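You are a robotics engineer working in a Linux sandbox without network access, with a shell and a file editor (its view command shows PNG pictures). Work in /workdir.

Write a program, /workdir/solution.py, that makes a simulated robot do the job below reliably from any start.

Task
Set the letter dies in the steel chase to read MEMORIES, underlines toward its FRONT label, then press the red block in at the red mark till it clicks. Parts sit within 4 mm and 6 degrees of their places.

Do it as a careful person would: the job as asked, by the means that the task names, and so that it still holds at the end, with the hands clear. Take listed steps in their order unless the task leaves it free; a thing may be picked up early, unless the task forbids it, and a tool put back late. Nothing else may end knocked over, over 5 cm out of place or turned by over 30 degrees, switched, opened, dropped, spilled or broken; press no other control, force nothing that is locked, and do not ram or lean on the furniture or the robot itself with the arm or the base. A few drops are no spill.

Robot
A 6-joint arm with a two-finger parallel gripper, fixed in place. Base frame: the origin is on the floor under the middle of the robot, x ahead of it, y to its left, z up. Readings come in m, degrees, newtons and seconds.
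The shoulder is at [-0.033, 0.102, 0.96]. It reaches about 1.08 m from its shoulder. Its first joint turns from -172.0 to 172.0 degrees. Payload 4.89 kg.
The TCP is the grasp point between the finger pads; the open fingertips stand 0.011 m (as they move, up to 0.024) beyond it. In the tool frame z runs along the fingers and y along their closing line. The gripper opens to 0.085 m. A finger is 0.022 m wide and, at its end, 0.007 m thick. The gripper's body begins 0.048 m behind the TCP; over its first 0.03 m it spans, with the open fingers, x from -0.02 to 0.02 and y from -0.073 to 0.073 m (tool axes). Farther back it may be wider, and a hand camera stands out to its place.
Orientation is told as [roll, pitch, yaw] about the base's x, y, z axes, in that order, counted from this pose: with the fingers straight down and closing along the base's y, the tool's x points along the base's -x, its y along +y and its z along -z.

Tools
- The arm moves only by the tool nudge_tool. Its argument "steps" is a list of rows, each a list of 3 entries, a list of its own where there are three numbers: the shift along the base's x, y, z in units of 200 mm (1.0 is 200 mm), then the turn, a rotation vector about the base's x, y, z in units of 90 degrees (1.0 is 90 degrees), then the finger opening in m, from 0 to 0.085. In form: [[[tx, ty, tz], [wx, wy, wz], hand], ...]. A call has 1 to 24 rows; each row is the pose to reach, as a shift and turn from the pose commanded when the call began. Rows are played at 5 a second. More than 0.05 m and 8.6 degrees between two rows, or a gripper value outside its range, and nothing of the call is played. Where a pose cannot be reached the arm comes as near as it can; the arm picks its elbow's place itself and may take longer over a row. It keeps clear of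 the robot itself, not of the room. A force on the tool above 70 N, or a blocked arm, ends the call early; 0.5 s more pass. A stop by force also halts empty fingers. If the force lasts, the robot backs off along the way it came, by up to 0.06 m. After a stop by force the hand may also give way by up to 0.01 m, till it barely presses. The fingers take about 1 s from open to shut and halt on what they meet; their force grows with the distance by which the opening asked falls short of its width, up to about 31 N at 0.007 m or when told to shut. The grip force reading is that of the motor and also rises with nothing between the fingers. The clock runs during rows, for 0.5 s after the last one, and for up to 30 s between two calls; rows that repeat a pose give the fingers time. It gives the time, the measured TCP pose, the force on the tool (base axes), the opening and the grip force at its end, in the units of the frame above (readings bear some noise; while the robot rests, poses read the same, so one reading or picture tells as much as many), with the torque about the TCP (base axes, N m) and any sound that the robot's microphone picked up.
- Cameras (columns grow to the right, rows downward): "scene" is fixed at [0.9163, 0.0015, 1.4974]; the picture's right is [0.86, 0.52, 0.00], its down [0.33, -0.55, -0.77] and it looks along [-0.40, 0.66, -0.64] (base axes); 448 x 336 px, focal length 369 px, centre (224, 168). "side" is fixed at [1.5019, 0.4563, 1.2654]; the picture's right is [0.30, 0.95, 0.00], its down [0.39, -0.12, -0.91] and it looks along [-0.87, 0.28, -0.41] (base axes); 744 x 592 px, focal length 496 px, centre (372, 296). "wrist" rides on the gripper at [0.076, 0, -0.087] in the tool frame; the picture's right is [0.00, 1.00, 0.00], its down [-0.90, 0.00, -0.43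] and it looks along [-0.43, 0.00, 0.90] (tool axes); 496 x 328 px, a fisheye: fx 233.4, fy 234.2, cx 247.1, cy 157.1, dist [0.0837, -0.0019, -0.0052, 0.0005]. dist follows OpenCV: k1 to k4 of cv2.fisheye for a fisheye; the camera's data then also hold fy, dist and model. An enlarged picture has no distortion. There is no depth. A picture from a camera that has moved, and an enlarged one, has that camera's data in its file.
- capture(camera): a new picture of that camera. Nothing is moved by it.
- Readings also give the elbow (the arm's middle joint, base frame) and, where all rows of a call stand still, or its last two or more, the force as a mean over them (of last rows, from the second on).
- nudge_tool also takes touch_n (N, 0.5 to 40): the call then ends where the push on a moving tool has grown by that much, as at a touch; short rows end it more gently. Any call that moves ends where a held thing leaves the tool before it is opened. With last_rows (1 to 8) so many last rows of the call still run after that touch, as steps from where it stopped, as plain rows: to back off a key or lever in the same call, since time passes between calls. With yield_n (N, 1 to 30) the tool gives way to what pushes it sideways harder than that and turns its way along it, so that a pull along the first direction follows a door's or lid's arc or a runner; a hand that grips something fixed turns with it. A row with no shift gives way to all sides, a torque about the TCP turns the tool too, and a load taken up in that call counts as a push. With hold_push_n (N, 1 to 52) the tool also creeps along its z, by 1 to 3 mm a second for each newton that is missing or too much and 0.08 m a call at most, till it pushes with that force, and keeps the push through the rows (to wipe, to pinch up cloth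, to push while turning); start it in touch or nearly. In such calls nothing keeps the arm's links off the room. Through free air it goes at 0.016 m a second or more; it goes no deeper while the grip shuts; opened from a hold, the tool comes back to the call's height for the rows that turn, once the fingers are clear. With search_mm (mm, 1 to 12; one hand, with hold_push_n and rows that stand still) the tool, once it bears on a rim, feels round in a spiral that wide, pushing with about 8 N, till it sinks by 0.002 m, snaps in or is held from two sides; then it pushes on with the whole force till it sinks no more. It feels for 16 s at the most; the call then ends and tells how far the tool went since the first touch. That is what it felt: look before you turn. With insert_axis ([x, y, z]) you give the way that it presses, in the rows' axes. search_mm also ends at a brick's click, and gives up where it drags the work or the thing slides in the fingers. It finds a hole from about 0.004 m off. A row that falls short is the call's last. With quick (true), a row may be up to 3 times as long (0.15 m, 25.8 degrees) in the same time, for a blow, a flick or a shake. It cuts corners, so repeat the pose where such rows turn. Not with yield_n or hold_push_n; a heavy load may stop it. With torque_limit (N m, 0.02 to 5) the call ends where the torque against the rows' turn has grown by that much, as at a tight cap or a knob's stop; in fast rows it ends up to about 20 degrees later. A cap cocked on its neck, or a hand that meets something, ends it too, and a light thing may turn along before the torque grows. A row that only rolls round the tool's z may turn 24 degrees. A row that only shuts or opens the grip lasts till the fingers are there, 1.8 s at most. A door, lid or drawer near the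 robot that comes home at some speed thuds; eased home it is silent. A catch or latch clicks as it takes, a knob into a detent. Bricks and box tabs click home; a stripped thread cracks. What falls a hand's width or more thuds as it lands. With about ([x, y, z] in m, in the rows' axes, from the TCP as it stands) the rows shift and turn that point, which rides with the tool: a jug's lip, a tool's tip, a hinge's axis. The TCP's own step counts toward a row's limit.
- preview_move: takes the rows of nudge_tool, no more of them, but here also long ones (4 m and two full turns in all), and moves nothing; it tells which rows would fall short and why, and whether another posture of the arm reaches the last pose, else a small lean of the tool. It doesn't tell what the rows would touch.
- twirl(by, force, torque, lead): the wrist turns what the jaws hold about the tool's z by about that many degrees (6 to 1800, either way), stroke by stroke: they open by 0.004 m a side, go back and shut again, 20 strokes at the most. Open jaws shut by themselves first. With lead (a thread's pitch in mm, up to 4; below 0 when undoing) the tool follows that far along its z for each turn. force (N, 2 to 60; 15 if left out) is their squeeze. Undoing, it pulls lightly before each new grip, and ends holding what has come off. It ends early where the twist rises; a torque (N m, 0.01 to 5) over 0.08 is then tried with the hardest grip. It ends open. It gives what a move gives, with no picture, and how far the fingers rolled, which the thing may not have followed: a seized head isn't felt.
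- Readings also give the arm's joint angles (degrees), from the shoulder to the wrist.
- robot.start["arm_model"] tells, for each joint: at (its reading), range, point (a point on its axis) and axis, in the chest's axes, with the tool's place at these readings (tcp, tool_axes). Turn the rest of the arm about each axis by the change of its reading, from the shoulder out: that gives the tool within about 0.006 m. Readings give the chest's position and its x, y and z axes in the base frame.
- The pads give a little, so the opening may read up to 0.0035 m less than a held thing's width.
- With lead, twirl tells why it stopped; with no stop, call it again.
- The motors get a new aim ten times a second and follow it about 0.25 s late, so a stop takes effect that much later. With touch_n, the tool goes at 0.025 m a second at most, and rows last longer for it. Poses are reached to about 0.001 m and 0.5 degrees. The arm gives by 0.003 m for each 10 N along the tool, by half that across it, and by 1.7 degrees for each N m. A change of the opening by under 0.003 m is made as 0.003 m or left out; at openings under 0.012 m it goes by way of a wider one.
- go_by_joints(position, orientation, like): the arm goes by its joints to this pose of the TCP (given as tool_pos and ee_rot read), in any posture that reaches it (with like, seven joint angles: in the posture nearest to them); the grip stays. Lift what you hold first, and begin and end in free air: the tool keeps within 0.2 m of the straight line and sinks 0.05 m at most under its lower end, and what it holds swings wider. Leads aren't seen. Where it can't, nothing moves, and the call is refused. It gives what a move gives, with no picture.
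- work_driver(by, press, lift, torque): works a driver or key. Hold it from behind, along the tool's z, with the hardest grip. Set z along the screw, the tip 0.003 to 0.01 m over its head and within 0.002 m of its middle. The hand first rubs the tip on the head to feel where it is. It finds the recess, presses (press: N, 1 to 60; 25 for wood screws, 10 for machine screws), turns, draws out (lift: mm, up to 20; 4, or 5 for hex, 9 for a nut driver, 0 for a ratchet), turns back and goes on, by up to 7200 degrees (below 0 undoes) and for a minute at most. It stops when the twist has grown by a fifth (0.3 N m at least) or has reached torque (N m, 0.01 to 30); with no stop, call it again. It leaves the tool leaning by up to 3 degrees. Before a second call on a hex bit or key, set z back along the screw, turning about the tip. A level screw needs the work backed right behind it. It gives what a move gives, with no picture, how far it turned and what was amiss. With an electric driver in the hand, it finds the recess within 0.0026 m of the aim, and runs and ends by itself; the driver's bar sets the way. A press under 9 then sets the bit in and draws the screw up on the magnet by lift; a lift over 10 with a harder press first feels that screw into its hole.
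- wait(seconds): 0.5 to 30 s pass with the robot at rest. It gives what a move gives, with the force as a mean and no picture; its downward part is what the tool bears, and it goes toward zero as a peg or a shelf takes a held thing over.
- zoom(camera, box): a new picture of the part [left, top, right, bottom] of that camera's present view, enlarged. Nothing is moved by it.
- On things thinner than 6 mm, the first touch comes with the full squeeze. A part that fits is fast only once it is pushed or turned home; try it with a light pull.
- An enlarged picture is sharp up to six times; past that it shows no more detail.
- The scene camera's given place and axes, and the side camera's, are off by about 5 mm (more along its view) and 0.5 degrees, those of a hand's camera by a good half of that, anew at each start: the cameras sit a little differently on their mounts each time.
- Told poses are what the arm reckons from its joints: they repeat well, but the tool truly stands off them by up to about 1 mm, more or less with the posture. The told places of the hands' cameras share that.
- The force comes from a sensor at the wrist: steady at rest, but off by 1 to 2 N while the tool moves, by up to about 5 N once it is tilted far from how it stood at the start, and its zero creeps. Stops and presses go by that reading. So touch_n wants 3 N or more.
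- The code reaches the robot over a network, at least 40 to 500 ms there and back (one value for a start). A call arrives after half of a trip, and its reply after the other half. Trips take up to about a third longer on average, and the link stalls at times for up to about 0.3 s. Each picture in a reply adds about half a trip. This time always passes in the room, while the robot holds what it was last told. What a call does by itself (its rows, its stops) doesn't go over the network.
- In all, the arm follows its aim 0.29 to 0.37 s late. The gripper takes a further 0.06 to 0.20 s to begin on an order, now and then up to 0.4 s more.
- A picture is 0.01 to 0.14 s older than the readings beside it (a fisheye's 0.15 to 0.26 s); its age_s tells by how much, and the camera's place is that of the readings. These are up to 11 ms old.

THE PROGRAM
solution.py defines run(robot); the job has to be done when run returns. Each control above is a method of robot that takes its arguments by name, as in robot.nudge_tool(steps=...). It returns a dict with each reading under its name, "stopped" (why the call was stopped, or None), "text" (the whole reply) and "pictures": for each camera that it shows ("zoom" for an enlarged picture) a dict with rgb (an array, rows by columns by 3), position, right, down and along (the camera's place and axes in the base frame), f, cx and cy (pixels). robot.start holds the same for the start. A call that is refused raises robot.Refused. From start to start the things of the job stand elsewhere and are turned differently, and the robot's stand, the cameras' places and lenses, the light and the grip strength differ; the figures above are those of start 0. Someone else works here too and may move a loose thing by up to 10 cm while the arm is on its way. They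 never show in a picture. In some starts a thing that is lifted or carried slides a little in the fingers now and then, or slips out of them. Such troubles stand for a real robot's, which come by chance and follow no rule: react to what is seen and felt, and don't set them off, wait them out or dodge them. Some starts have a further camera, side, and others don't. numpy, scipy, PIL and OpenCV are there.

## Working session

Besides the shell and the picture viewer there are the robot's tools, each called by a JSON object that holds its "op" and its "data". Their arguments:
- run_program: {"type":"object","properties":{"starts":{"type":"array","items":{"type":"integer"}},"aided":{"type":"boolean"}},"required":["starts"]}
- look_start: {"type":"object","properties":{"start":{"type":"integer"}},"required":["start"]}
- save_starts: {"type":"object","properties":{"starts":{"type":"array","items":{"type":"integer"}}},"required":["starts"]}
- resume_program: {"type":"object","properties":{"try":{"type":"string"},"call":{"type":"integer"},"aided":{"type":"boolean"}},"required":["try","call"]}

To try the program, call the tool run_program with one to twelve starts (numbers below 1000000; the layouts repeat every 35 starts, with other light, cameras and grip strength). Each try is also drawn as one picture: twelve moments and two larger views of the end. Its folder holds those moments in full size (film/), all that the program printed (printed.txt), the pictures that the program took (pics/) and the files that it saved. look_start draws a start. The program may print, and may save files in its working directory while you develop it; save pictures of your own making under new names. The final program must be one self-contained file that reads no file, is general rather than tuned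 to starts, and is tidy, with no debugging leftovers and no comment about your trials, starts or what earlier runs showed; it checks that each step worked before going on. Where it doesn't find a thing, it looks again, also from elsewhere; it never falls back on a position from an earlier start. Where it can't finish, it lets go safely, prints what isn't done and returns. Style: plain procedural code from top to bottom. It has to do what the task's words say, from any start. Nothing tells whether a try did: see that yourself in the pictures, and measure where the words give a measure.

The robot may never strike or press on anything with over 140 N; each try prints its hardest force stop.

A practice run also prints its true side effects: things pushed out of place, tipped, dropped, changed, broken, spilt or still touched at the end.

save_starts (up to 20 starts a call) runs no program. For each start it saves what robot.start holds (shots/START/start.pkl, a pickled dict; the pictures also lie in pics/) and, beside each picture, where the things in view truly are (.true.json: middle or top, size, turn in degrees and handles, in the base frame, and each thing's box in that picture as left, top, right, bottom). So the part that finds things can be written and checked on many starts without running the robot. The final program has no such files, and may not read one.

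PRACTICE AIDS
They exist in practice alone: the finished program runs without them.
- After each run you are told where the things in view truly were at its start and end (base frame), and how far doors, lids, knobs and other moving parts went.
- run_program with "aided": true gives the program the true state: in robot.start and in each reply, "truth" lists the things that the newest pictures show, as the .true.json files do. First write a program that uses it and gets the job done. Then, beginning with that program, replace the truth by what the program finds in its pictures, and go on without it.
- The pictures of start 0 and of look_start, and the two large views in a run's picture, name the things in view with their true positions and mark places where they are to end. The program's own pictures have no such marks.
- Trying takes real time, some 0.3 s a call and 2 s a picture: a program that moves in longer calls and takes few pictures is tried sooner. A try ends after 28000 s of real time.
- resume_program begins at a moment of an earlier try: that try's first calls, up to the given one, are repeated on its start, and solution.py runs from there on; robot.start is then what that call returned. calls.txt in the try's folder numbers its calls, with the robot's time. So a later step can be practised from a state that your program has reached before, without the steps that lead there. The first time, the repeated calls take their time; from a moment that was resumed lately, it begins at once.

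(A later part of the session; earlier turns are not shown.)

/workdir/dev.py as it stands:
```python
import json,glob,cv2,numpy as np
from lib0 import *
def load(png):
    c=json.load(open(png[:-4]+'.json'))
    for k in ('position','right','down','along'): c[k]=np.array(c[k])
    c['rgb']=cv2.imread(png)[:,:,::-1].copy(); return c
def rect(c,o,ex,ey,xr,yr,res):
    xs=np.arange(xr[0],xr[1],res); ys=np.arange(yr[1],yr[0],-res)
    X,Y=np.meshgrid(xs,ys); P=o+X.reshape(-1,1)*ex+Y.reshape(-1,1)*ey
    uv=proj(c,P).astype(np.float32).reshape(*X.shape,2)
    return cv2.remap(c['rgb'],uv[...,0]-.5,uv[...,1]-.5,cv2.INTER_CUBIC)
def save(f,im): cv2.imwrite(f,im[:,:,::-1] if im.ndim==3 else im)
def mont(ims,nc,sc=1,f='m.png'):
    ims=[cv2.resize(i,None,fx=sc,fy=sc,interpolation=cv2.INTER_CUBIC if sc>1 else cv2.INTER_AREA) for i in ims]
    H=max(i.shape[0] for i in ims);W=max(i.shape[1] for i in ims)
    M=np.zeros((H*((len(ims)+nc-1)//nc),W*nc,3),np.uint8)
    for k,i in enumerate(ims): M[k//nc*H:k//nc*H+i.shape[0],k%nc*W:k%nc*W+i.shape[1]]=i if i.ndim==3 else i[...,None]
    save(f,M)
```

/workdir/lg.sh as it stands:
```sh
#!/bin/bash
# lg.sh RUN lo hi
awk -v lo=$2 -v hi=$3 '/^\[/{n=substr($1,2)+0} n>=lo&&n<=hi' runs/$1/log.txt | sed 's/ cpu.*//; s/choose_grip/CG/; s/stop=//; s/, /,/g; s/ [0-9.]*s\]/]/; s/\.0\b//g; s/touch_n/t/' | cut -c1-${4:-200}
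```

```bash
cd /workdir && cat src/5_job.py && cat src/9_debug.py && cat h_slip.py && cat ed.py
```

```text
# ---------------------------------------------------------------- choosing grips

def strain(job, tool):
    """How awkward a pose of the tool is; infinite where it can't or shouldn't be taken."""
    arm, lean = job["arm"], angle(tool[:3, 2], -Z)
    if lean > 62 or tool[2, 0] < -0.53 or not reaches(arm, tool, REACH_MARGIN + 2):
        return np.inf
    forearm, _ = wrist(arm, tool[:3, 3], tool[:3, 2])
    if abs(twist_of(arm, tool)) > arm["twist"] or forearm[2] < job["chase"][2, 3] + 85:
        return np.inf
    # The camera and the wrist stay over the clear ground in front of the chase if they can.
    outliers = apply(inv(bench(job)) @ tool, [job["eye"][:3, 3], -arm["hand"] * Z])
    astray = np.maximum(np.abs(outliers[:, 0]) - 190, 0) + np.maximum(outliers[:, 1] - [90, 0], 0)
    return lean + 0.4 * astray.sum() + 0.03 * abs(twist_of(arm, tool))


def centred_grips(job, part):
    """Poses of the tool in a part's frame with their costs: on its faces, or else on its edges."""
    grips = []
    for closing, pitch in itertools.product((Y, -Y, X, -X, Z, -Z), range(0, 360, 5)):
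        approach = apply(frame(turn=pitch * closing), np.roll(closing, 1))
        grip = frame(-FINGERTIP * approach)
        grip[:3, :3] = np.column_stack([np.cross(closing, approach), closing, approach])
        grips.append((10 * (closing[1] == 0), grip))
    middle = part["pose"][:3, 3]
    for yaw, lean in itertools.product(range(0, 360, 10), (0, 12, 25)):
        tool = turned(tool_by_yaw(middle + FINGERTIP * Z, yaw), middle, lean * bench(job)[:3, 0])
        grip = inv(part["pose"]) @ tool
        skew, slant, _ = np.sort(np.abs(grip[:3, 1]))
        grips.append((EDGE_GRIP_COST + 400 * skew + 100 * slant, grip))
    failed = [inv(part["pose"]) @ tool for tool in job["failed_grips"]
              if norm(apply(tool, FINGERTIP * Z) - middle) < 18]
    return [(cost + 1.2 * strain(job, part["pose"] @ grip)
             + 200 * sum(abs(grip[:3, 1] @ other[:3, 1]) > 0.98 for other in failed), grip)
            for cost, grip in grips]


def bite(grip):
    """The share that the pads cover of what they close on; the worse side counts most."""
    points = (np.indices((11, 11, 11)).reshape(3, -1).T / 5 - 1) * PART_HALF
    x, y, z = apply(inv(grip), points).T
    covered = (np.abs(x) < 11.2) & (z < FINGERTIP - 1.5)
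    shares = [covered[side * y > (side * y).max() - 1].mean() for side in (1, -1)]
    return 0.8 * min(shares) + 0.2 * max(shares)


def free_grips(boxes, pose, centred, offsets):
    """The shifts of a centred grip that leave the hand room to take a part at this pose."""
    width = 2 * PART_HALF @ np.abs(centred[:3, 1])
    for back, offset in itertools.product((0.5, 2.5, 4.5, 6.5, 8.5, -2.5), offsets):
        grip = frame(offset) @ centred @ frame(-back * Z)
        share = bite(grip)
        if share > 0.05 and clearance(boxes, pose @ grip, width) > 1:
            cost = 0.5 * abs(back) + 0.2 * norm(offset)
            cost += np.interp(share, (0.1, 0.15, 0.3), (EDGE_GRIP_COST, 25, 0))
            for extra, margin, penalty in ((12, HAND_MARGIN, 0), (6, HAND_MARGIN, 3), (5, 1, 100)):
                if clearance(boxes, pose @ grip, width + extra) > margin:
                    yield dict(cost=cost + penalty, grip=grip, width=width, opening=width + extra)
                    break


def may_end(job, boxes, goal, plan):
    """Whether the hand has room at a goal, and in the slot to slide the part up to the row."""
    tool = goal @ plan["grip"]
    if over_chase(job, goal[:3, 3]) and plan["width"] > 19:
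        neighbour = placed(frame(-2 * PART_HALF[0] * job["chase"][:3, 0]) @ goal, PART_BOX[None])
        if clearance(neighbour, tool, plan["width"] - 4) < 1.2:
            return False
    return clearance(boxes, tool, plan["width"]) > HAND_MARGIN and reaches(job["arm"], tool)


def choose_grip(job, part, goals, limit=np.inf):
    """The easiest way, if any costs less than the limit, to bring a part to one of the goals."""
    boxes, best = obstacles(job, part), None
    for taking, centred in sorted(centred_grips(job, part), key=lambda option: option[0]):
        if taking >= limit:
            break
        ends = [(taking + cost + strain(job, goal @ centred), goal) for cost, goal in goals]
        ends = sorted((end for end in ends if end[0] < limit), key=lambda end: end[0])
        offsets = np.outer((0, 4.5, -4.5, 8, -8), centred[:3, 0])
        for plan in free_grips(boxes, part["pose"], centred, offsets) if ends else []:
            for cost, goal in ends:
                if cost + plan["cost"] < limit and may_end(job, boxes, goal, plan):
                    limit, best = cost + plan["cost"], dict(plan, goal=goal)
    return best


def packed(index):
    """Where a die stands along the slot when the row is pushed together."""
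    return -SLOT_END + PART_HALF[0] * (2 * index + 1)


def slot_goals(job, kind):
    """Poses in which the next part may go into the slot, leaning if the reach asks for it."""
    row = dies_in_row(job)
    first, last = (row[-1]["seat"] + 2 * PART_HALF[0] if row else packed(0)), SLOT_END - PART_HALF[0]
    if kind == BLOCK:
        places = grid([(last - first) / 2], [0, 180], range(0, 21, 1))
    else:
        places = grid([gap for gap in (2.2, 6, 13, 16) if first + gap < last - 1], [0], [0, 1.5])
    goals = []
    for gap, yaw, lean in places:
        pose = job["chase"] @ frame([first + gap, 0, FLOOR_Z + PART_HALF[2] + lean / 3], yaw * Z)
        mouth = apply(job["chase"], [first + gap, 0, RIM_Z])
        goals.append((2 * gap + 12 * lean, turned(pose, mouth, lean * bench(job)[:3, 0])))
    return goals


def table_goals(job, part):
    """Poses on free table for a part: upright if it can be, or else a step toward that."""
    spots = apply(bench(job), grid(range(-120, 121, 20), range(-200, -79, 20), [0]))
    others = [other["pose"][:3, 3] for other in job["parts"] if other is not part]

    def merit(spot):
        room = min([norm((spot - other)[:2]) for other in others] + [75])
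        inside = cv2.pointPolygonTest(job["ground"], spot[:2].tolist(), True)
        stretch = max(norm((spot - job["arm"]["base"])[:2]) - job["arm"]["span"], 0)
        return room + 3 * min(inside, 15) - 0.4 * stretch - 0.1 * norm(spot - job["chase"][:3, 3])

    spot, head_up = max(spots, key=merit), part["pose"][2, 2]
    if head_up > 0.7:
        rests = [(0, 0 * X)]
    elif head_up > -0.7:
        rests = [(0, 0 * X), (190, 90 * X), (190, -90 * X), (190, 90 * Y), (190, -90 * Y)]
    else:
        rests = [(0, 90 * X), (0, -90 * X), (0, 90 * Y), (0, -90 * Y), (190, 180 * X)]
    goals = []
    for (cost, roll), yaw in itertools.product(rests, range(0, 360, 15)):
        pose = frame(turn=yaw * Z) @ frame(turn=roll)
        pose[:3, 3] = spot + Z * (PART_HALF @ np.abs(pose[2, :3]))
        # The next grip is easiest with the head, or else the underline, toward the robot.
        facing = pose[:3, 2] @ bench(job)[:3, 1] - abs(pose[2, 2]) * pose[:3, 1] @ job["chase"][:3, 1]
        goals.append((cost + 15 * facing, pose))
    unturned = part["pose"].copy()
    unturned[:3, 3] = spot + Z * (PART_HALF @ np.abs(unturned[2, :3]))
    return goals + [(300, unturned)]


# ---------------------------------------------------------------- handling

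def pick(job, part, plan):
    tool = part["pose"] @ plan["grip"]
    up = unit(Z - tool[2, 1] * tool[:3, 1])
    above = frame(28 * up) @ tool
    job["opening"] = plan["opening"]
    travel(job, within_reach(job["arm"], above, apply(above, FINGERTIP * Z)), rest=2)
    touched = move(job, frame(16 * up) @ tool, tool, pace=5, touch=5)
    if touched and (job["tool"] - tool)[2, 3] > 2:
        job["failed_grips"].append(tool)
        raise RuntimeError(f"the fingers met something beside the {part['kind']}")
    set_fingers(job, 0)
    on_faces = np.abs(plan["grip"][:3, 1]).max() > 0.9999
    if job["width"] < 14 or on_faces and abs(job["width"] - plan["width"]) > 2:
        job["failed_grips"].append(tool)
        set_fingers(job, plan["opening"])
        raise RuntimeError(f"the fingers missed the {part['kind']}")
    pose = inv(job["tool"]) @ part["pose"]
    pose[:3, :3], pose[1, 3] = plan["grip"][:3, :3].T, 0
    job["held"], job["clicks"] = dict(kind=part["kind"], pose=pose), 0
    forget(job, part)


def carrying(job, pose):
    """The pose of the tool that gives the held part a pose."""
    return pose @ inv(job["held"]["pose"])


def hover(job, goal, height):
    pose = frame(height * Z) @ goal
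    return within_reach(job["arm"], carrying(job, pose), pose[:3, 3], bench(job)[:3, 0])


def tip_upright(job):
    """Stands up a part that went into the slot leaning, with the finger that it leans toward."""
    back = job["tool"] @ frame(-7 * Z)
    tips = apply(inv(bench(job)) @ back, grid([0], [-job["width"] / 2, job["width"] / 2], [FINGERTIP]))
    way = -SLOT_SIDE - tips[:, 1].min()
    move(job, back, frame(way * bench(job)[:3, 1]) @ back, pace=2, rest=2, touch=6)


def release(job):
    part, job["held"] = in_hand(job), None
    set_fingers(job, job["width"] + 5)
    if over_chase(job, part["pose"][:3, 3]) and angle(part["pose"][:3, 2], Z) > 5:
        tip_upright(job)
    move(job, job["tool"] @ frame(-14 * Z), pace=7)
    move(job, raised(job, job["tool"]))
    enter(job, part)


def set_down(job, goal):
    """Stands the held part on the table."""
    travel(job, hover(job, goal, 30))
    planned = job["held"]["pose"]
    measure_held(job)
    tool = carrying(job, goal)
    if clearance(obstacles(job), tool, job["width"]) < 1 or tool[2, 2] > -0.35:
        job["held"]["pose"] = planned
    move(job, hover(job, goal, 12), hover(job, goal, -8), pace=2.5, touch=5)
    release(job)


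def insert(job, goal):
    """Lowers the held part into the slot by sight and touch, and slides a die up to the row."""
    kind = job["held"]["kind"]
    travel(job, hover(job, goal, 42))
    for aside in (0, 0, 0.6, -0.6, 1.2, -1.2):
        view = measure_held(job)
        in_chase = inv(job["chase"]) @ goal
        if not track_chase(job, view):
            raise RuntimeError("the chase is no longer where it was")
        goal = job["chase"] @ in_chase
        tool = carrying(job, goal @ frame(aside * Y))
        if clearance(obstacles(job), tool, job["width"]) < 0.5 or not reaches(job["arm"], tool, 1):
            raise RuntimeError(f"the {kind} has shifted too far in the fingers")
        up = goal[:3, 2]
        if not move(job, hover(job, goal, 31), frame(13 * up) @ tool, pace=5, touch=5):
            move(job, frame(11.5 * up) @ tool, frame(-7 * up) @ tool, pace=2, touch=9)
        foot = apply(inv(job["chase"]) @ in_hand(job)["pose"], -PART_HALF * Z)
        if foot[2] > RIM_Z + 10:
            raise RuntimeError(f"the {kind} met something above the slot")
        if foot[2] < RIM_Z - 3.5:
            if kind != BLOCK and job["width"] > 19:
                start = frame(0.5 * Z) @ job["tool"]
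                way = foot[0] - packed(len(dies_in_row(job))) + 3
                move(job, start, frame(-way * job["chase"][:3, 0]) @ start, pace=1.2, touch=5)
            release(job)
            return
        move(job, frame(13 * up) @ job["tool"], hover(job, goal, 42), pace=10, rest=1)
    raise RuntimeError(f"the {kind} doesn't go into the slot")


def fingertips_at(job, x, y, z):
    """The tool with its shut fingertips over the slot, their narrow sides facing along it.

    y and z place the edge that is toward the robot, which is the lowest if the hand must lean.
    """
    along, away = bench(job)[:3, :2].T
    edge = apply(job["chase"], [x, 0, z]) + y * away
    tool = tool_by_yaw(edge + 7.5 * away + FINGERTIP * Z, heading(along))
    return within_reach(job["arm"], tool, edge, along)


def close_up(job, row):
    """Pushes the last die of the row along the slot until all stand together."""
    behind = PART_HALF[0] + 11
    start, end = row[-1]["seat"] + behind + 3, packed(len(row) - 1) + behind - 4
    job["opening"] = 0
    travel(job, fingertips_at(job, start, -7.5, 48), rest=3)
    if move(job, fingertips_at(job, start, -7.5, RIM_Z + 3.5), pace=5, touch=5):
        raise RuntimeError("the fingers met something behind the row")
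    move(job, fingertips_at(job, end, -7.5, RIM_Z + 3.5), pace=1.5, touch=8)
    clear = frame(3 * job["chase"][:3, 0]) @ job["tool"]
    move(job, clear, raised(job, clear))


def press_block(job):
    """Presses on the block with the shut fingers, ever harder, until it clicks."""
    x, y, top = MARK_MIDDLE[0] + 5, -3, FLOOR_Z + 2 * PART_HALF[2]
    job["opening"] = 0
    travel(job, fingertips_at(job, x, y, top + 18), rest=3)
    touched = move(job, fingertips_at(job, x, y, top - 6), pace=2, touch=6)
    for force in (15, 28, 40, 52):
        wedged = force > 15 and (job["tool"] - fingertips_at(job, x, y, top))[2, 3] > 4.5
        if touched and not wedged and not job["clicks"]:
            play(job, [job["tool"]] * 10, hold_push_n=force, insert_axis=[0, 0, -1])
    move(job, frame(40 * Z) @ job["tool"], pace=8)
    if not job["clicks"]:
        raise RuntimeError("the red block didn't click")


# ---------------------------------------------------------------- the job

def next_part(job, row, wanted):
    """What lies on the chase goes first, then the wanted part, then any fallen die."""
    loose = [part for part in job["parts"] if not any(part is die for die in row)]
    loose.sort(key=lambda part: (doubt(job, part), norm((part["pose"] - job["chase"])[:3, 3])))
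    choice = ([part for part in loose if over_chase(job, part["pose"][:3, 3], 5)]
              or [part for part in loose if part["kind"] == wanted]
              or [part for part in loose if part["kind"] == UNREAD and wanted != BLOCK])
    if not choice:
        raise RuntimeError(f"no {wanted} is in sight")
    return choice[0]


def at_mark(job, block):
    local = inv(job["chase"]) @ block["pose"]
    foot = apply(local, -PART_HALF * Z)
    return (norm(foot[:2] - [MARK_MIDDLE[0], 0]) < 4 and foot[2] < RIM_Z - 4
            and angle(local[:3, 2], Z) < 12 and abs(local[0, 0]) > 0.98)


def plan_for_slot(job, part):
    """Only a part that stands upright and is gripped by its faces goes into the slot."""
    upright = angle(part["pose"][:3, 2], Z) < 20
    return upright and choose_grip(job, part, slot_goals(job, part["kind"]), EDGE_GRIP_COST)


def advance(job):
    """Does the next step of the job."""
    row = dies_in_row(job)
    wanted = WORD[len(row)] if len(row) < len(WORD) else BLOCK
    part = next_part(job, row, wanted)
    slack = row[-1]["seat"] - packed(len(row) - 1) if row else 0
    if slack > (2 if job["closed"] == len(row) else 1) and not over_chase(job, part["pose"][:3, 3], 5):
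        close_up(job, row)
        job["closed"] = len(row)
        check_row(job)
        return
    plan = part["kind"] == wanted != BLOCK and plan_for_slot(job, part)
    sight = -(part["pose"] @ plan["grip"])[:3, 0] if plan else bench(job)[:3, 1]
    part = inspect(job, part, heading(sight))
    if part["kind"] in FACES and part["kind"] != wanted:
        return
    if not (part["kind"] == wanted == BLOCK and at_mark(job, part)):
        plan = part["kind"] == wanted and plan_for_slot(job, part)
        plan = plan or choose_grip(job, part, table_goals(job, part))
        if not plan:
            raise RuntimeError(f"there is no way to grip the {part['kind']}")
        pick(job, part, plan)
        if not over_chase(job, plan["goal"][:3, 3]):
            set_down(job, plan["goal"])
            if over_chase(job, part["pose"][:3, 3], 15):
                check_row(job)
            return
        insert(job, plan["goal"])
    if wanted == BLOCK:
        press_block(job)
    check_row(job)


def finished(job):
    return (job["clicks"] and len(dies_in_row(job)) == len(WORD)
            and any(part["kind"] == BLOCK for part in on_chase(job)))


def stand_clear(job):
    """Puts down whatever is held and lifts the hand."""
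    move(job, raised(job, job["tool"]), pace=15)
    if job["held"]:
        check_row(job)
        _, goal = min(table_goals(job, in_hand(job)),
                      key=lambda goal: goal[0] + strain(job, carrying(job, goal[1])))
        set_down(job, goal)


def run(robot):
    job = dict(robot=robot, arm=measure_arm(robot.start), mount=frame(), opening=WIDE,
               chase=None, parts=[], misses=[], failed_grips=[], held=None, clicks=0, closed=0)
    note(job, robot.start)
    job["lens"] = make_view(robot.start["pictures"]["wrist"], frame())
    job["eye"] = inv(job["tool"]) @ job["lens"]["told"]
    try:
        find_chase(job)
        survey(job)
    except (RuntimeError, robot.Refused) as trouble:
        print(f"Not done: no die is set, as {trouble}.")
        return
    places = [part["pose"][:3, 3] for part in job["parts"]]
    places += list(apply(job["chase"], grid((-1, 1), (-1, 1), [0]) * CHASE_HALF))
    job["ground"] = cv2.convexHull(np.float32(places)[:, :2].copy())

    troubles, upset = 0, False
    for _ in range(120):
        try:
            if upset:
                stand_clear(job)
                if troubles >= 24:
                    break
                survey(job)
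            upset = False
            if finished(job):
                print(f"Done: the chase reads {WORD} and the red block has clicked in.")
                return
            advance(job)
        except (RuntimeError, robot.Refused) as trouble:
            print(f"Looking again, as {trouble}.")
            troubles, upset = troubles + 1, True
    print(f"Not done: {len(dies_in_row(job))} of {len(WORD)} dies are set, and they aren't locked.")


# DEBUG
import time as _t
_J={}
def _p(pose,ref=None):
    if pose is None: return None
    q=pose if ref is None else inv(ref)@pose
    return f"{np.round(q[:3,3],1).tolist()} {np.round(Rotation.from_matrix(q[:3,:3]).as_euler('xyz',degrees=True),1).tolist()}"
def _wrap(name,fmt):
    f=globals()[name]
    def g(*a,**k):
        t0=_t.process_time(); r=f(*a,**k); s=fmt(a,k,r)
        if s: print(f"[{_J.get('n',0)} {_J.get('t',0)}s] {name} {s} cpu {_t.process_time()-t0:.1f}")
        return r
    globals()[name]=g
import warnings; warnings.filterwarnings('ignore',message='Gimbal')
_note=note
def note(job,reply):
    _J['job']=job; _J['t']=reply['time']; _J['r']=reply; _note(job,reply)
    if 'n' not in _J:
        _J['n']=0; rb=job['robot']
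        class P:
            def __getattr__(s,k):
                v=getattr(rb,k)
                if k in('start','Refused'): return v
                def c(**kw):
                    r=v(**kw); _J['n']+=1; _J['truth']=r.get('truth'); return r
                return c
        job['robot']=P()
    for l in reply['text'].split('\n'):
        if not l.startswith(('time','tool_pos','ee_rot','wrist_','mean force','width','gripper_f','joint','elbow','chest')) and 'changed by as much' not in l and 'stops so far' not in l: print('   TEXT',_J['n'],l)
def _pl(a,k,r):
    if k:
        j=a[0]; return f"{k} stop={bool(r)} tool {_p(j['tool']@frame(turn=180*Y),j['chase'])} F {np.round(np.array(_J['r']['wrist_force'])@j['chase'][:3,:3],1).tolist()}"+(f" part {_p(j['tool']@j['held']['pose'],j['chase'])}" if j['held'] else '')
_wrap('play',_pl)
_wrap('spot_chase',lambda a,k,r:f"{r[0]:.2f} {_p(r[1])}")
_wrap('fit_edges',lambda a,k,r:f"{a[2]} met {r[1]:.2f} {_p(r[0])}" if a[2] is None and a[3][0]!=20 and r[1]<.7 else '')
_wrap('chase_in',lambda a,k,r:_p(r) and f"{_p(r)} met {fit_edges([a[0]],r,None,[20,1,1,0,0,1],(1.5,))[1]:.2f}")
_wrap('fit_mount',lambda a,k,r:f"{_p(r[0])} {_p(r[1])} {r[2]:.2f}")
_wrap('search_solid',lambda a,k,r:f"{a[1]} n={len(a[0])} {r[1]:.0f} {_p(r[0][0],a[2])}")
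_wrap('inspect_solid',lambda a,k,r:f"{a[1]} {r and _p(r['pose'],a[0]['chase'])}")
_wrap('survey',lambda a,k,r:str([(p['kind'],np.round(p['pose'][:2,3]).tolist(),round(heading(p['pose'][:3,0]))) for p in a[0]['parts'] if 'seat' not in p]))
_wrap('check_row',lambda a,k,r:str([(p['kind'],_p(p['pose'],a[0]['chase'])) for p in sorted(a[0]['parts'],key=lambda p:p.get('seat',99)) if over_chase(a[0],p['pose'][:3,3])][-2:])+f" row {len(dies_in_row(a[0]))}")
_wrap('choose_grip',lambda a,k,r:f"{a[1]['kind']} {_p(a[1]['pose'])} -> "+(f"grip {_p(r['grip']@frame(turn=180*Y))} w{r['width']} o{r['opening']} goal {_p(r['goal'],a[0]['chase'])}" if r else 'None'))
_wrap('set_fingers',lambda a,k,r:a[1]==0 and f"{a[0]['width']:.1f}")
_wrap('measure_held',lambda a,k,r:f"{_p(frame(turn=180*Y)@a[0]['held']['pose'])}")
import sys as _s, copy as _c, pickle as _pk
_L=[]; _zoom=zoom
def zoom(job,*a):
    v=_zoom(job,*a); f=_s._getframe(1); names=[]
    while f and len(names)<8: names.append(f.f_code.co_name); f=f.f_back
    loc=_s._getframe(1).f_locals
    _L.append(dict(n=_J['n'],truth=_J.get('truth'),case=_J.get('case'),who=names,target=loc.get('target'),job=_c.deepcopy({k:x for k,x in job.items() if k not in('robot','lens')}),
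        view={k:x for k,x in v.items() if k not in('rgb','hidden','depth')},jpg=cv2.imencode('.jpg',np.uint8(v['rgb'])[...,::-1],[cv2.IMWRITE_JPEG_QUALITY,98,cv2.IMWRITE_JPEG_SAMPLING_FACTOR,0x111111])[1],hid=cv2.imencode('.png',np.uint8(v['hidden']))[1]))
    return v
_run=run
def run(robot):
    try: _run(robot)
    finally: _pk.dump(_L,open('looks.pkl','wb'))
_print=print; _OUT=[]
def print(*a):
    s=' '.join(map(str,a)); _OUT.append(s)
    if not s.startswith('['): _print(_J.get('n'),s)
_run2=run
def run(robot):
    try: _run2(robot)
    finally: open('log.txt','w').write('\n'.join(_OUT)+'\n')
_ins=insert
def insert(job,goal):
    rng=_J.setdefault('rng',np.random.default_rng(int(job['chase'][0,3]*1000)))
    n=len(dies_in_row(job)); todo=_J.setdefault('todo',set(rng.permutation(7)[:3]+1)|{8})
    if n in todo:
        todo.discard(n)
        g=frame(job['chase'][:3,:3]@[rng.uniform(-2,3),rng.uniform(-8,8),0])@goal
        travel(job,hover(job,g,rng.uniform(25,42))); job['held']=None; set_fingers(job,job['width']+6); set_fingers(job,0)
        raise RuntimeError('HARNESS DROP')
    _ins(job,goal)
import re,glob
def setdef(name,new):
    for f in sorted(glob.glob('/workdir/src/[1-5]_*.py')):
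        s=open(f).read()
        m=re.search(r'^def '+name+r'\(.*?(?=^def |^# ---|\Z)',s,re.S|re.M)
        if m:
            open(f,'w').write(s[:m.start()]+(new.strip('\n')+'\n\n\n' if new else '')+s[m.end():]); return
    raise KeyError(name)
def sub(a,b):
    n=0
    for f in sorted(glob.glob('/workdir/src/[1-59]_*.py')):
        s=open(f).read(); n+=s.count(a); open(f,'w').write(s.replace(a,b))
    assert n>=1,a
    if n>1: print('multiple',n,a)
```

```bash
cd /workdir && cat off.py show.py; ./lg.sh 013_start11 0 190 170 | grep -v "spot_chase\|chase_in" | head -150
```

```text
import glob,pickle,time,sys,copy
exec(''.join(open(f).read() for f in sorted(glob.glob('/workdir/src/[1-5]_*.py'))))
from dev import mont
import warnings; warnings.filterwarnings('ignore',message='Gimbal')
def _p(pose,ref=None):
    if pose is None: return None
    q=pose if ref is None else inv(ref)@pose
    return f"{np.round(q[:3,3],1).tolist()} {np.round(Rotation.from_matrix(q[:3,:3]).as_euler('xyz',degrees=True),1).tolist()}"
def looks(pat,who=None):
    for f in sorted(glob.glob(f'/workdir/runs/{pat}*/looks.pkl')):
        for l in pickle.load(open(f,'rb')):
            if who and who not in l['who']: continue
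            l['run']=f.split('/')[-2]
            l['view']['rgb']=np.float32(cv2.imdecode(l['jpg'],1)[...,::-1]).copy(); l['view']['hidden']=np.float32(cv2.imdecode(l['hid'],0))
            l['view']['depth']=0*l['view']['hidden']+FAR
            yield l
def draw(view,items,txt=''):
    im=np.uint8(view['rgb']).copy()
    for kind,pose,col in items:
        E=part_edges(kind,apply(inv(pose),view['pose'][:3,3])) if kind else chase_edges()
        for e in E:
            p=(project(view,apply(pose,e))-.5)*16; cv2.line(im,tuple(map(int,p[0])),tuple(map(int,p[1])),col,1,cv2.LINE_AA,4)
    cv2.putText(im,txt,(4,18),0,.6,(0,255,255),2)
    return im
exec(open('off.py').read())
run,lo,hi=sys.argv[1],int(sys.argv[2]),int(sys.argv[3])
ims=[draw(l['view'],[],f"{l['n']} {l['who'][1]}") for l in looks(run) if lo<=l['n']<=hi and l['run']==run]
n=len(ims); nc=3 if n<=6 else 4 if n<=12 else 5
mont(ims[:20],nc,min(1,1400/nc/496),'m.jpg')
[11] fit_mount [1,4.5,-3.3] [0.3,-0.1,0.1] [795.5,626.5,761.7] [0,0,-64.4] 1.00
[17] search_solid red block n=3 -36 [113.3,-49.2,18.7] [-150.1,-3.1,-52.2]
[17] search_solid fallen die n=3 0 [112.2,-49.2,17] [-34.4,26.4,123.4]
[17] check_row [] row 0
[21] survey [('S',[633,652],-21),('O',[681,595],47),('R',[660,552],-77),('E',[717,564],-96),('M',[569,647],-115),('M',[721,481],-7),('E',[775,495],144),('I',[799,407],-11
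[21] CG M [721.2,480.6,774.7] [0,0,-7.1] -> grip [0,-4.7,26.2] [0,-20,90] w16 o28 goal [-63.1,-0,21] [0,0,0]
[23] CG M [721.4,481.5,774.7] [0,0,-7.1] -> grip [0,-4.7,26.2] [0,-20,90] w16 o28 goal [-63.1,-0,21] [0,0,0]
[25] play {'t': 5} False tool [103.6,-131.8,39.1] [0.1,-20.1,147.6] F [0.9,-0.1,0.6]
[26] set_fingers 16.1
[28] measure_held [-4,-0.1,-26.5] [-20,0,-90]
[29] play {'t': 5} False tool [-63.3,-5.5,60.3] [-0.2,-20.4,90] F [-0.7,-0.5,-1.3] part [-63.1,0,34.1] [0.4,-0.2,-0.1]
[30] play {'t': 9} True tool [-62.9,-4.5,47.4] [0.3,-20,90.3] F [-1.2,0.5,1] part [-62.9,0.8,21.2] [0,0.3,0.4]
[35] check_row [('M','[-63.2,-0.3,21] [0,0,0.2]')] row 1
[37] play {'t': 5} False tool [-40.9,-7,45.7] [17.1,-0,-0] F [-0.2,-1,0.4]
[38] play {'t': 8} False tool [-47.8,-7.9,48.1] [18.2,-0.3,-0.1] F [5.5,-1.7,1.4]
[41] check_row [('M','[-62.1,-0.3,21] [0,0,-0.2]')] row 1
[43] play {'t': 5} False tool [-40.3,-7.1,46.2] [16.7,-0.1,-0.2] F [-0.6,-0.8,-0.5]
[44] play {'t': 8} False tool [-47.3,-8.2,47.5] [18.3,-0.3,0.1] F [5.7,-1.1,1.4]
[47] check_row [('M','[-62.4,-0.2,21] [0,0,-0.2]')] row 1
[49] play {'t': 5} False tool [-40.5,-7.7,46.8] [17.1,-0.1,-0] F [-0.6,-0.1,0.5]
[50] play {'t': 8} False tool [-47.7,-7.5,48.1] [18.2,-0.2,-0.1] F [5.3,-1.1,1.5]
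[53] check_row [('M','[-61.8,-0.1,21] [0,0,-1.1]')] row 1
[55] play {'t': 5} False tool [-39.4,-7.1,45.8] [16.7,-0.4,-0] F [-0.3,-0.6,-0.1]
[56] play {'t': 8} False tool [-47.8,-7.5,47.8] [18.3,-0.1,0.3] F [5.2,-0.8,2.1]
[59] check_row [('M','[-61.5,-0.1,21] [0,0,-0.2]')] row 1
[61] play {'t': 5} False tool [-39.6,-6.8,46.6] [16.7,0.2,-0.3] F [-0.9,-1.1,-0.6]
[62] play {'t': 8} False tool [-48.2,-7,48.3] [17.9,-0.4,0.1] F [5.3,-1.2,2.6]
[65] check_row [('M','[-61.7,0.1,21] [0,0,-1.2]')] row 1
[67] play {'t': 5} False tool [-39.1,-7.6,46.1] [17,-0,0.1] F [-1.2,-0.6,0.2]
[68] play {'t': 8} False tool [-47.9,-7,47.1] [18,-0.3,-0.1] F [5.8,-0.8,2.2]
[71] check_row [('M','[-61.4,0,21] [0,0,-1.3]')] row 1
[73] play {'t': 5} False tool [-38.7,-7.2,46.3] [17,0.1,0.3] F [-0.8,-0.3,-0.6]
[74] play {'t': 8} False tool [-48.1,-7.4,47.9] [17.6,-0.1,-0.3] F [5.4,-0.9,1.4]
[77] check_row [('M','[-60.5,0,21] [0,0,-1.1]')] row 1
[79] play {'t': 5} False tool [-38.2,-7.1,47] [16.9,-0,-0.2] F [-1.1,0.1,-0.1]
[80] play {'t': 8} False tool [-47.7,-7.7,47.6] [18,-0.2,0] F [5.8,-0.8,2.1]
[83] check_row [('M','[-60.3,-0.1,21] [0,0,-1.4]')] row 1
[85] play {'t': 5} False tool [-38.2,-6.9,47] [16.7,0.1,0.1] F [-0.5,-0.2,-0.1]
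[86] play {'t': 8} False tool [-47.7,-7.7,47.1] [18.3,-0.5,-0.2] F [6.1,-0.8,2]
[89] check_row [('M','[-60.7,0,21] [0,0,-1.2]')] row 1
[91] play {'t': 5} False tool [-38.8,-6.5,45.4] [16.7,-0.2,0.2] F [-0.7,0.1,-0.8]
[92] play {'t': 8} False tool [-48.7,-7.8,48.6] [18.4,-0.3,-0.5] F [4.3,-1.6,1.6]
[95] check_row [('M','[-59.8,-0.2,21] [0,0,-0.2]')] row 1
[97] play {'t': 5} False tool [-38.6,-6.8,46] [17.1,-0.3,0.4] F [-0.4,0.1,-0.9]
[98] play {'t': 8} False tool [-47.7,-7.7,47.5] [17.6,-0,-0.2] F [4.9,-0.4,1.1]
[101] check_row [('M','[-62.5,-0.3,21] [0,0,-0.2]')] row 1
[103] play {'t': 5} False tool [-39.7,-7.5,46.2] [17.4,-0.1,-0.2] F [-0.7,0.2,-0.5]
[104] play {'t': 8} True tool [-47.1,-7.3,47.9] [17.9,-0.1,-0.5] F [1.1,-0.4,1.1]
[107] check_row [('M','[-63,-0.2,21] [0,0,-0.1]')] row 1
[109] play {'t': 5} False tool [-41.3,-7.4,46.3] [16.9,-0.1,0.1] F [0.2,-0.2,-0.5]
[110] play {'t': 8} False tool [-48,-6.9,47.9] [18,-0.3,-0.5] F [4.5,-1.4,1.8]
[113] check_row [('M','[-62.7,-0.2,21] [0,0,-0.1]')] row 1
[115] play {'t': 5} False tool [-40.8,-6.9,45.3] [16.8,-0.1,0] F [-0.8,-0.5,-0.2]
[116] play {'t': 8} False tool [-48,-7.3,48.8] [17.9,-0.2,-0.1] F [5.7,-0.7,2.6]
[119] check_row [('M','[-61.7,-0,21] [0,0,-1.2]')] row 1
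[121] play {'t': 5} False tool [-39.6,-7.2,46.1] [17.1,-0.2,-0.3] F [0.1,-0,0]
[122] play {'t': 8} False tool [-48,-7.3,48.4] [17.7,-0.4,0.1] F [5.8,-1.4,1.5]
[125] check_row [('M','[-61.7,-0.3,21] [0,0,-0.4]')] row 1
[127] play {'t': 5} False tool [-40,-6.8,46.4] [16.9,-0.1,0.1] F [0.2,-0.2,-0.9]
[128] play {'t': 8} False tool [-47.7,-7.5,47.5] [18,-0.1,-0.1] F [4.9,-0.1,1.3]
[131] check_row [('M','[-61.6,-0.3,21] [0,0,-0]')] row 1
[133] play {'t': 5} False tool [-39.4,-7,46.9] [17,-0.1,0] F [-0.3,-0.5,-0.6]
[134] play {'t': 8} False tool [-47.4,-7.7,47.1] [18,-0.3,-0.1] F [5.3,-1.1,1.4]
[137] check_row [('M','[-62.7,-0.2,21] [0,0,-0.2]')] row 1
[139] play {'t': 5} False tool [-40.7,-7.2,46.4] [17,0.3,0.1] F [-0.8,-0.2,-0.6]
[140] play {'t': 8} False tool [-47.4,-7.4,47.9] [18.1,-0.5,-0.2] F [6.4,-0.7,2.1]
[143] check_row [('M','[-62.2,-0,21] [0,0,-0.9]')] row 1
[145] play {'t': 5} False tool [-40.4,-7.2,45.7] [17.3,-0,0.2] F [-0.4,-1.1,-1.1]
[146] play {'t': 8} False tool [-48.2,-6.8,48.3] [17.9,-0.2,-0.4] F [6.1,-1.2,1.6]
[149] check_row [('M','[-61.9,-0.2,21] [0,0,-0.1]')] row 1
[151] play {'t': 5} False tool [-40.3,-6.2,46.9] [16.9,0,-0.1] F [-0.4,-0.2,-0.2]
[152] play {'t': 8} False tool [-47.6,-7.8,47.1] [18.2,-0.6,-0.3] F [3.4,2,0.1]
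[155] check_row [('M','[-61.9,-0,21] [0,0,-1]')] row 1
[157] play {'t': 5} False tool [-40.4,-7.4,46.7] [17.1,-0.2,0.2] F [-0.4,-0.1,-1.1]
[158] play {'t': 8} False tool [-47.8,-7.3,47.6] [18.1,-0.1,-0.1] F [7,-1.3,2]
[161] check_row [('M','[-61,0,21] [0,0,-0.8]')] row 1
[163] play {'t': 5} False tool [-39.7,-7.2,46.5] [16.9,-0,-0.3] F [-0.6,-0.8,-0.7]
[164] play {'t': 8} False tool [-47.7,-7.3,47.2] [17.9,-0.5,-0.1] F [4.4,0.9,0.9]
[167] check_row [('M','[-60.9,-0.1,21] [0,0,-1.2]')] row 1
[169] play {'t': 5} False tool [-38.5,-7.2,46.5] [16.8,-0,-0.1] F [-0.2,-0.1,-0.4]
[170] play {'t': 8} False tool [-47.8,-7.2,47.5] [18.5,-0.2,0.2] F [6.3,-1.4,1.8]
[177] search_solid red block n=3 -7 [-61.6,4.4,15] [-165.5,-0.3,-0]
[177] search_solid fallen die n=3 26 [-66.1,1.3,19.4] [34.6,-12.6,-78.1]
[177] check_row [] row 0
[177] CG M [568.6,646.9,774.7] [0,0,-114.7] -> grip [0,-4.7,26.2] [0,-20,90] w16 o28 goal [-63.1,0,21] [0,0,0]
[179] CG M [569,646.4,774.7] [0,0,-114.7] -> grip [0,-4.7,26.2] [0,-20,90] w16 o28 goal [-63.1,0,21] [0,0,0]
[181] play {'t': 5} False tool [-118.9,-198.8,38.4] [-0.4,-20.2,39.9] F [-1.3,-0,-0.9]
[182] set_fingers 16.1
[184] measure_held [-4.2,0,-25.8] [-20,0,-90]
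[185] play {'t': 5} True tool [-63.3,-4,77.5] [-0,-20.3,89.9] F [-0.2,0.2,0.3] part [-63.4,0.9,51.9] [0.3,0,-0.1]
Looking again,as the M met something above the slot.
[188] check_row [] row 0
[190] measure_held [-4.9,0.2,-25.5] [-20,0,-90]
```

```bash
cd /workdir && grep -n "def close_up" -A16 src_010/5_job.py; grep -n "def fingertips_at" -A12 src_010/5_job.py; for r in 010_start11 010_start14 013_start14 012_start14; do echo $r; ./lg.sh $r 0 200 150 | grep -A1 "'t': 8" | grep -v '^--' | head -12; done
```

```text
180:def close_up(job, row):
181-    """Pushes the last die of the row along the slot until all stand together."""
182-    behind = PART_HALF[0] + 11
183-    start, end = row[-1]["seat"] + behind + 3, packed(len(row) - 1) + behind - 4
184-    job["opening"] = 0
185-    travel(job, fingertips_at(job, start, 48), rest=3)
186-    if move(job, fingertips_at(job, start, RIM_Z + 4.5), pace=5, touch=5):
187-        raise RuntimeError("the fingers met something behind the row")
188-    move(job, fingertips_at(job, end, RIM_Z + 4.5), pace=1.5, touch=8)
189-    clear = frame(3 * job["chase"][:3, 0]) @ job["tool"]
190-    move(job, clear, raised(job, clear))
191-
192-
193-def press_block(job):
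194-    """Presses on the block with the shut fingers, ever harder, until it clicks."""
195-    x = MARK_MIDDLE[0] + 5
196-    job["opening"] = 0
173:def fingertips_at(job, x, z):
174-    """The tool with its shut fingertips over the slot, their narrow sides facing along it."""
175-    tip = apply(job["chase"], [x, 0, z])
176-    tool = tool_by_yaw(tip + FINGERTIP * Z, heading(bench(job)[:3, 0]))
177-    return within_reach(job["arm"], tool, tip, bench(job)[:3, 0])
178-
179-
180-def close_up(job, row):
181-    """Pushes the last die of the row along the slot until all stand together."""
182-    behind = PART_HALF[0] + 11
183-    start, end = row[-1]["seat"] + behind + 3, packed(len(row) - 1) + behind - 4
184-    job["opening"] = 0
185-    travel(job, fingertips_at(job, start, 48), rest=3)
010_start11
[34] play {'t': 8} False tool [-46.6,-7.2,47] [18,-0.3,-0.3] F [7.1,0,1.3]
[37] check_row [('M','[-63.3,0.1,21] [0,0,-0.1]')] row 1
[40] play {'t': 8} True tool [-46.2,-7.4,46] [17.9,-0.3,-0.1] F [0.5,-0.4,0.4]
[43] check_row [('M','[-64.9,0.1,21] [0,0,0]')] row 1
[60] play {'t': 8} True tool [-29.7,-6.7,45] [16.8,-0,-0.5] F [1,-1.5,-0.6]
[63] check_row [('M','[-65.1,-0,21] [0,0,0]'),('E','[-49,0.1,21] [0,0,0.2]')] row 2
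[80] play {'t': 8} True tool [-14.3,-5.6,45.5] [14.9,-0.4,-0.1] F [1.6,-0.9,-0.5]
[83] check_row [('E','[-49,-0.3,21] [0,0,0.1]'),('M','[-33,0.3,21] [0,0,0.1]')] row 3
[127] play {'t': 8} True tool [1.5,-5.5,45.4] [13.7,-0.4,0] F [1.3,0.5,-0.7]
[130] check_row [('M','[-33,-0.3,21] [0,0,0.9]'),('O','[-17.1,-0,21] [0,0,-2.7]')] row 4
[150] play {'t': 8} True tool [17.4,-5.1,45.9] [12.4,-0.6,-0.1] F [1.4,-0.3,-0.9]
[153] check_row [('O','[-17.2,-0.2,21] [0,0,-2.1]'),('R','[-1,-0.1,21] [0,0,-0]')] row 5
010_start14
[34] play {'t': 8} True tool [-46.5,-6.4,45.5] [16,-0.5,0.1] F [1.4,-0.1,-0.2]
[37] check_row [('M','[-65,-0.2,21] [0,0,-0]')] row 1
[54] play {'t': 8} False tool [-30.5,-6.1,45.9] [14.9,-0.3,-0.3] F [5.5,-1.2,0.7]
[57] check_row [('M','[-63.5,-0.3,21] [0,0,-0.4]'),('E','[-47.1,-0.3,21] [0,0,-0.4]')] row 2
[60] play {'t': 8} True tool [-30.2,-5.9,46.1] [15.2,-0,0.1] F [1.2,-0.6,-0.8]
[63] check_row [('M','[-65.1,-0.2,21] [0,0,-0.1]'),('E','[-49.1,-0.1,21] [0,0,0.1]')] row 2
[80] play {'t': 8} True tool [-14.6,-6.3,45.8] [14.8,-0.4,0.1] F [1.6,-0.1,0]
[83] check_row [('E','[-49.1,-0.4,21] [0,0,0.1]'),('M','[-33.1,-0.2,21] [0,0,-0]')] row 3
[111] play {'t': 8} True tool [1.9,-5.9,45.6] [15.1,-0.1,-0.2] F [1.9,0.2,-0.7]
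[114] check_row [('M','[-33,-0.5,21] [0,0,-0]'),('O','[-17,0,21] [0,0,-0.1]')] row 4
[133] play {'t': 8} False tool [17.6,-6.5,46.2] [15.2,-0.1,0.1] F [6.4,-0.5,0.2]
[136] check_row [('O','[-16.6,-0.4,21] [0,0,-0.1]'),('R','[11.9,0.1,21] [0,0,-0.6]')] row 5
013_start14
[38] play {'t': 8} False tool [-46.9,-6.9,48.4] [15.7,0.1,-0.2] F [6.6,-2,1.2]
[41] check_row [('M','[-63.6,-0.5,21] [0,0,-0.2]')] row 1
[58] play {'t': 8} True tool [-30.2,-6.4,46.7] [14.7,-0.1,-0.3] F [1.6,0,-0.7]
[61] check_row [('M','[-65.2,-0.4,21] [0,0,-0.3]'),('E','[-49.2,-0.3,21] [0,0,-0.2]')] row 2
[170] play {'t': 8} False tool [-14.5,-6.2,46.9] [14.9,-0.4,-0.1] F [6.7,-0.9,-0.3]
[173] check_row [('E','[-48.2,-0.4,21] [0,0,-0.2]'),('M','[-31.7,-0.4,21] [0,0,-0.3]')] row 3
012_start14
[38] play {'t': 8} True tool [-47.2,-6.5,47.3] [15.8,-0.2,0.1] F [2.1,-0.1,1.2]
[41] check_row [('M','[-63,-0.4,21] [0,0,-0.5]')] row 1
[44] play {'t': 8} False tool [-47.8,-6.9,48.8] [16.4,-0.4,-0.6] F [6,0.9,2.8]
[47] check_row [('M','[-61.4,-0.1,21] [0,0,-1.3]')] row 1
[50] play {'t': 8} False tool [-47.2,-6.9,46.8] [15.9,-0.4,-0.3] F [5.5,-1.9,2.5]
[53] check_row [('M','[-61.9,-0.4,21] [0,0,-0.2]')] row 1
[56] play {'t': 8} True tool [-46.5,-7.1,46.9] [15.8,-0.1,-0.3] F [1.2,-0.6,-0.1]
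[59] check_row [('M','[-64,-0.4,21] [0,0,-0.4]')] row 1
[76] play {'t': 8} False tool [-30.6,-6.1,46.3] [14.8,-0.3,-0.2] F [6.7,-1.5,0.7]
[79] check_row [('M','[-62.7,-0.5,21] [0,0,0]'),('E','[-46.3,-0,21] [0,0,0]')] row 2
[82] play {'t': 8} True tool [-30.2,-5.9,46.1] [14.9,-0.6,-0] F [1.2,-0.6,-0.5]
[85] check_row [('M','[-65.3,-0.4,21] [0,0,-0.2]'),('E','[-49.2,-0.1,21] [0,0,0.1]')] row 2
```

```bash
cd /workdir && python3 show.py 013_start11 160 190 && ./lg.sh 013_start11 190 430 170 | grep -v "spot_chase\|chase_in\|measure_held\|set_fing\|'t': 5" | head -70
```

```text
[200] search_solid red block n=3 -39 [113.3,-49.2,19] [28.4,-3.1,-51.1]
[200] search_solid fallen die n=3 377 [-68.9,2.3,20.2] [8.9,-29.2,-14.8]
[200] check_row [('fallen die','[-68.9,2.3,20.2] [8.9,-29.2,-14.8]')] row 0
[204] survey [('fallen die',[767,690],-79),('M',[721,502],-61),('R',[660,552],-77),('S',[633,652],-21),('O',[681,595],47),('E',[717,564],-96),('E',[775,495],144),('I',[79
[214] search_solid fallen die n=5 303 [-67.4,0.6,21.6] [-1.5,32,174.4]
[214] inspect_solid fallen die [-66.2,-0.3,22.4] [2.2,33.2,-179.8]
[214] CG fallen die [766.3,686.5,784] [2.2,33.2,115.8] -> grip [-14.7,8.7,22.8] [34.8,-25.4,-100.8] w28.96293405720075 o40.962934057200755 goal [-40,-160,13] [0,0,79.4]
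[225] check_row [] row 0
[225] CG M [720.7,501.9,774.7] [0,0,-60.6] -> grip [0,-4.7,26.2] [0,-20,90] w16 o28 goal [-63.1,0,21] [0,0,-0]
[227] CG M [721.2,502.2,774.7] [0,0,-60] -> grip [0,-4.7,26.2] [0,-20,90] w16 o28 goal [-63.1,0,21] [0,0,-0]
[234] play {'t': 9} True tool [-63.7,-4.6,48] [-0,-20.1,89.9] F [-0.9,-0.6,-0.7] part [-63.7,0.2,21] [0.1,0,-0.1]
[239] check_row [('M','[-63.9,0.2,21] [0,0,-0.4]')] row 1
[239] CG E [717.5,564.1,774.7] [0,0,-96.6] -> grip [0,-4.7,26.2] [0,-20,90] w16 o28 goal [-31.9,0,21] [0,0,-0]
[241] CG E [717.8,564.1,774.7] [0,0,-96.6] -> grip [0,-4.7,26.2] [0,-20,90] w16 o28 goal [-31.9,0,21] [0,0,-0]
[248] play {'t': 9} True tool [-31.5,-4.5,47.3] [-0.4,-20.2,90] F [-1.1,-0,-0.2] part [-31.5,0.5,21] [0.2,-0.4,-0.1]
[253] check_row [('M','[-63.5,0.1,21] [0,0,-0.4]'),('E','[-30.6,-0.2,21] [0,0,-0]')] row 2
[256] play {'t': 8} True tool [-30.7,-6.4,47.2] [15.5,-0.7,-0.5] F [1,-0.3,1.2]
[259] check_row [('M','[-60.9,0.1,21] [0,0,-0.5]'),('E','[-43.3,0.3,21] [0,0,-0.1]')] row 2
[262] play {'t': 8} False tool [-30.7,-6.7,47.4] [17.1,-0.4,0.2] F [7.1,-0.7,-0.3]
[265] check_row [('M','[-63.4,-0,21] [0,0,-0.5]'),('E','[-47,-0.2,21] [0,0,-0.3]')] row 2
[268] play {'t': 8} True tool [-30.3,-6.9,46.5] [16.9,-0.1,-0.5] F [0.9,0.2,-1.4]
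[271] check_row [('M','[-64.8,0.1,21] [0,0,-0.1]'),('E','[-48.7,0.1,21] [0,0,0.1]')] row 2
[279] search_solid fallen die n=3 572 [-37.6,-168.2,7.7] [134.2,74.2,21.6]
[279] inspect_solid fallen die [-38,-168.5,8] [109.3,90,0]
[279] CG fallen die [626.6,588.4,769.7] [173.7,90,0] -> grip [-20.4,0,21] [0,60,180] w22 o34 goal [60,-120,13] [0,0,34.4]
[291] CG M [714.3,520.5,774.7] [0,0,-29.7] -> grip [0,-4.7,26.2] [0,-20,90] w16 o28 goal [-16.7,-0,21] [0,0,-0]
Looking again,as HARNESS DROP.
[304] search_solid red block n=3 0 [-57.3,-1.2,15] [12.8,21,88.4]
[304] search_solid fallen die n=3 369 [-8.9,0.5,25.7] [-53.4,6.2,3.7]
[304] check_row [('E','[-48.6,-0.2,21] [0,0,0.1]'),('fallen die','[-8.9,0.5,25.7] [-53.4,6.2,3.7]')] row 2
[308] survey [('fallen die',[792,635],-61),('S',[633,652],-21),('O',[681,595],47),('R',[660,552],-77),('I',[799,407],-112),('E',[775,495],144),('red block',[836,440],0)]
[318] search_solid fallen die n=5 316 [-8.8,1.8,26.2] [-47.4,5.7,4.9]
[318] inspect_solid fallen die [-8.7,1.4,24.5] [48.9,-0.5,-179.6]
[318] CG fallen die [792.7,635.5,786.1] [48.9,-0.5,116] -> grip [0,21.9,10.2] [0,-65,-90] w16 o28 goal [60,-120,11] [90,0,-10.7]
[331] check_row [('M','[-64.6,-0,21] [0,0,-0.1]'),('E','[-48.5,0,21] [0,0,0]')] row 2
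[339] search_solid fallen die n=3 454 [60,-119,11.1] [100.9,-4.4,-13.6]
[339] inspect_solid fallen die [59.8,-118.6,11] [-90,0,169.5]
[339] CG fallen die [713.8,521.4,772.7] [-90,0,105.1] -> grip [0,-17,19] [0,60,-90] w16 o28 goal [60,-120,13] [0,0,-55.7]
Looking again,as the fingers missed the fallen die.
[350] search_solid red block n=3 0 [-57.3,-1.2,15] [12.8,21,88.4]
[350] search_solid fallen die n=3 0 [-59.9,5.4,15] [86.5,54.3,172]
[350] check_row [('M','[-65.2,0.8,21] [0,0,-0]'),('E','[-48.9,0.9,21] [0,0,0.4]')] row 2
[354] survey [('R',[660,552],-77),('S',[633,651],-21),('O',[681,595],47),('fallen die',[656,478],0),('I',[799,407],-112),('E',[774,495],144),('red block',[835,439],0)]
[362] search_solid fallen die n=3 469 [72.8,-188.5,10.7] [100.2,-3.7,-18.2]
[362] inspect_solid fallen die [72.2,-188.3,11] [90,0,-13.9]
[362] CG fallen die [656.6,480.4,772.7] [90,-0,-78.3] -> grip [0,17,19] [0,60,90] w16 o28 goal [60,-120,13] [0,0,124.3]
[374] CG M [714,520.3,774.7] [0,0,-120.6] -> grip [0,0.9,27.4] [0,-15,90] w16 o28 goal [-17.3,-0.1,21.5] [1.5,0,-0]
[381] play {'t': 9} True tool [-17.6,-0.2,48.6] [0.1,-16.4,90.1] F [-0.7,0.4,-0.2] part [-17.9,0.1,21.1] [1.4,0.1,0.2]
[386] check_row [('E','[-48.7,0.1,21] [0,0,0.1]'),('M','[-17.8,-0,21] [0,0,-0.3]')] row 3
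[389] play {'t': 8} False tool [-15,-6,47.2] [14.7,-0.4,-0.1] F [7.4,1.1,-0.3]
[392] check_row [('E','[-47.5,-0.3,21] [0,0,0.1]'),('M','[-31.4,-0.2,21] [0,0,0.1]')] row 3
[392] CG O [681,595,774.7] [0,0,47.2] -> grip [0,-2.4,26.5] [0,-15,90] w16 o28 goal [0.6,-0,21] [0,0,0]
[394] CG O [681.6,595.2,774.7] [0,0,47.3] -> grip [0,-2.4,26.5] [0,-15,90] w16 o28 goal [0.6,-0,21] [0,0,0]
[401] play {'t': 9} True tool [1.1,-1.4,47.2] [-0.1,-14.8,90.1] F [-0.1,0.4,-0.8] part [1.1,0.4,21] [-0.2,-0.1,0.1]
[406] check_row [('M','[-31.4,-0.2,21] [0,0,0.1]'),('O','[1.1,0.2,21] [0,0,0.6]')] row 4
[409] play {'t': 8} True tool [8.2,-5.5,47.7] [13.8,-0.2,0.1] F [1.1,0.7,-0.7]
[416] search_solid red block n=3 0 [-50.3,1.7,15] [79.9,-20,-96.2]
[416] search_solid fallen die n=3 79 [-9.7,2.6,19.6] [-11.8,41.6,164.6]
[416] check_row [('O','[1.7,0.1,21] [0,0,0.6]'),('fallen die','[-9.7,2.6,19.6] [-11.8,41.6,164.6]')] row 4
[427] search_solid fallen die n=5 54 [-9.5,1.7,20.4] [-42.6,2.5,99.6]
[427] inspect_solid fallen die [-9.2,-0.3,23.3] [-4.1,-40.6,-0.7]
[427] CG fallen die [790.8,635.5,785] [-4.1,-40.6,-65] -> None
Looking again,as there is no way to grip the fallen die.
```

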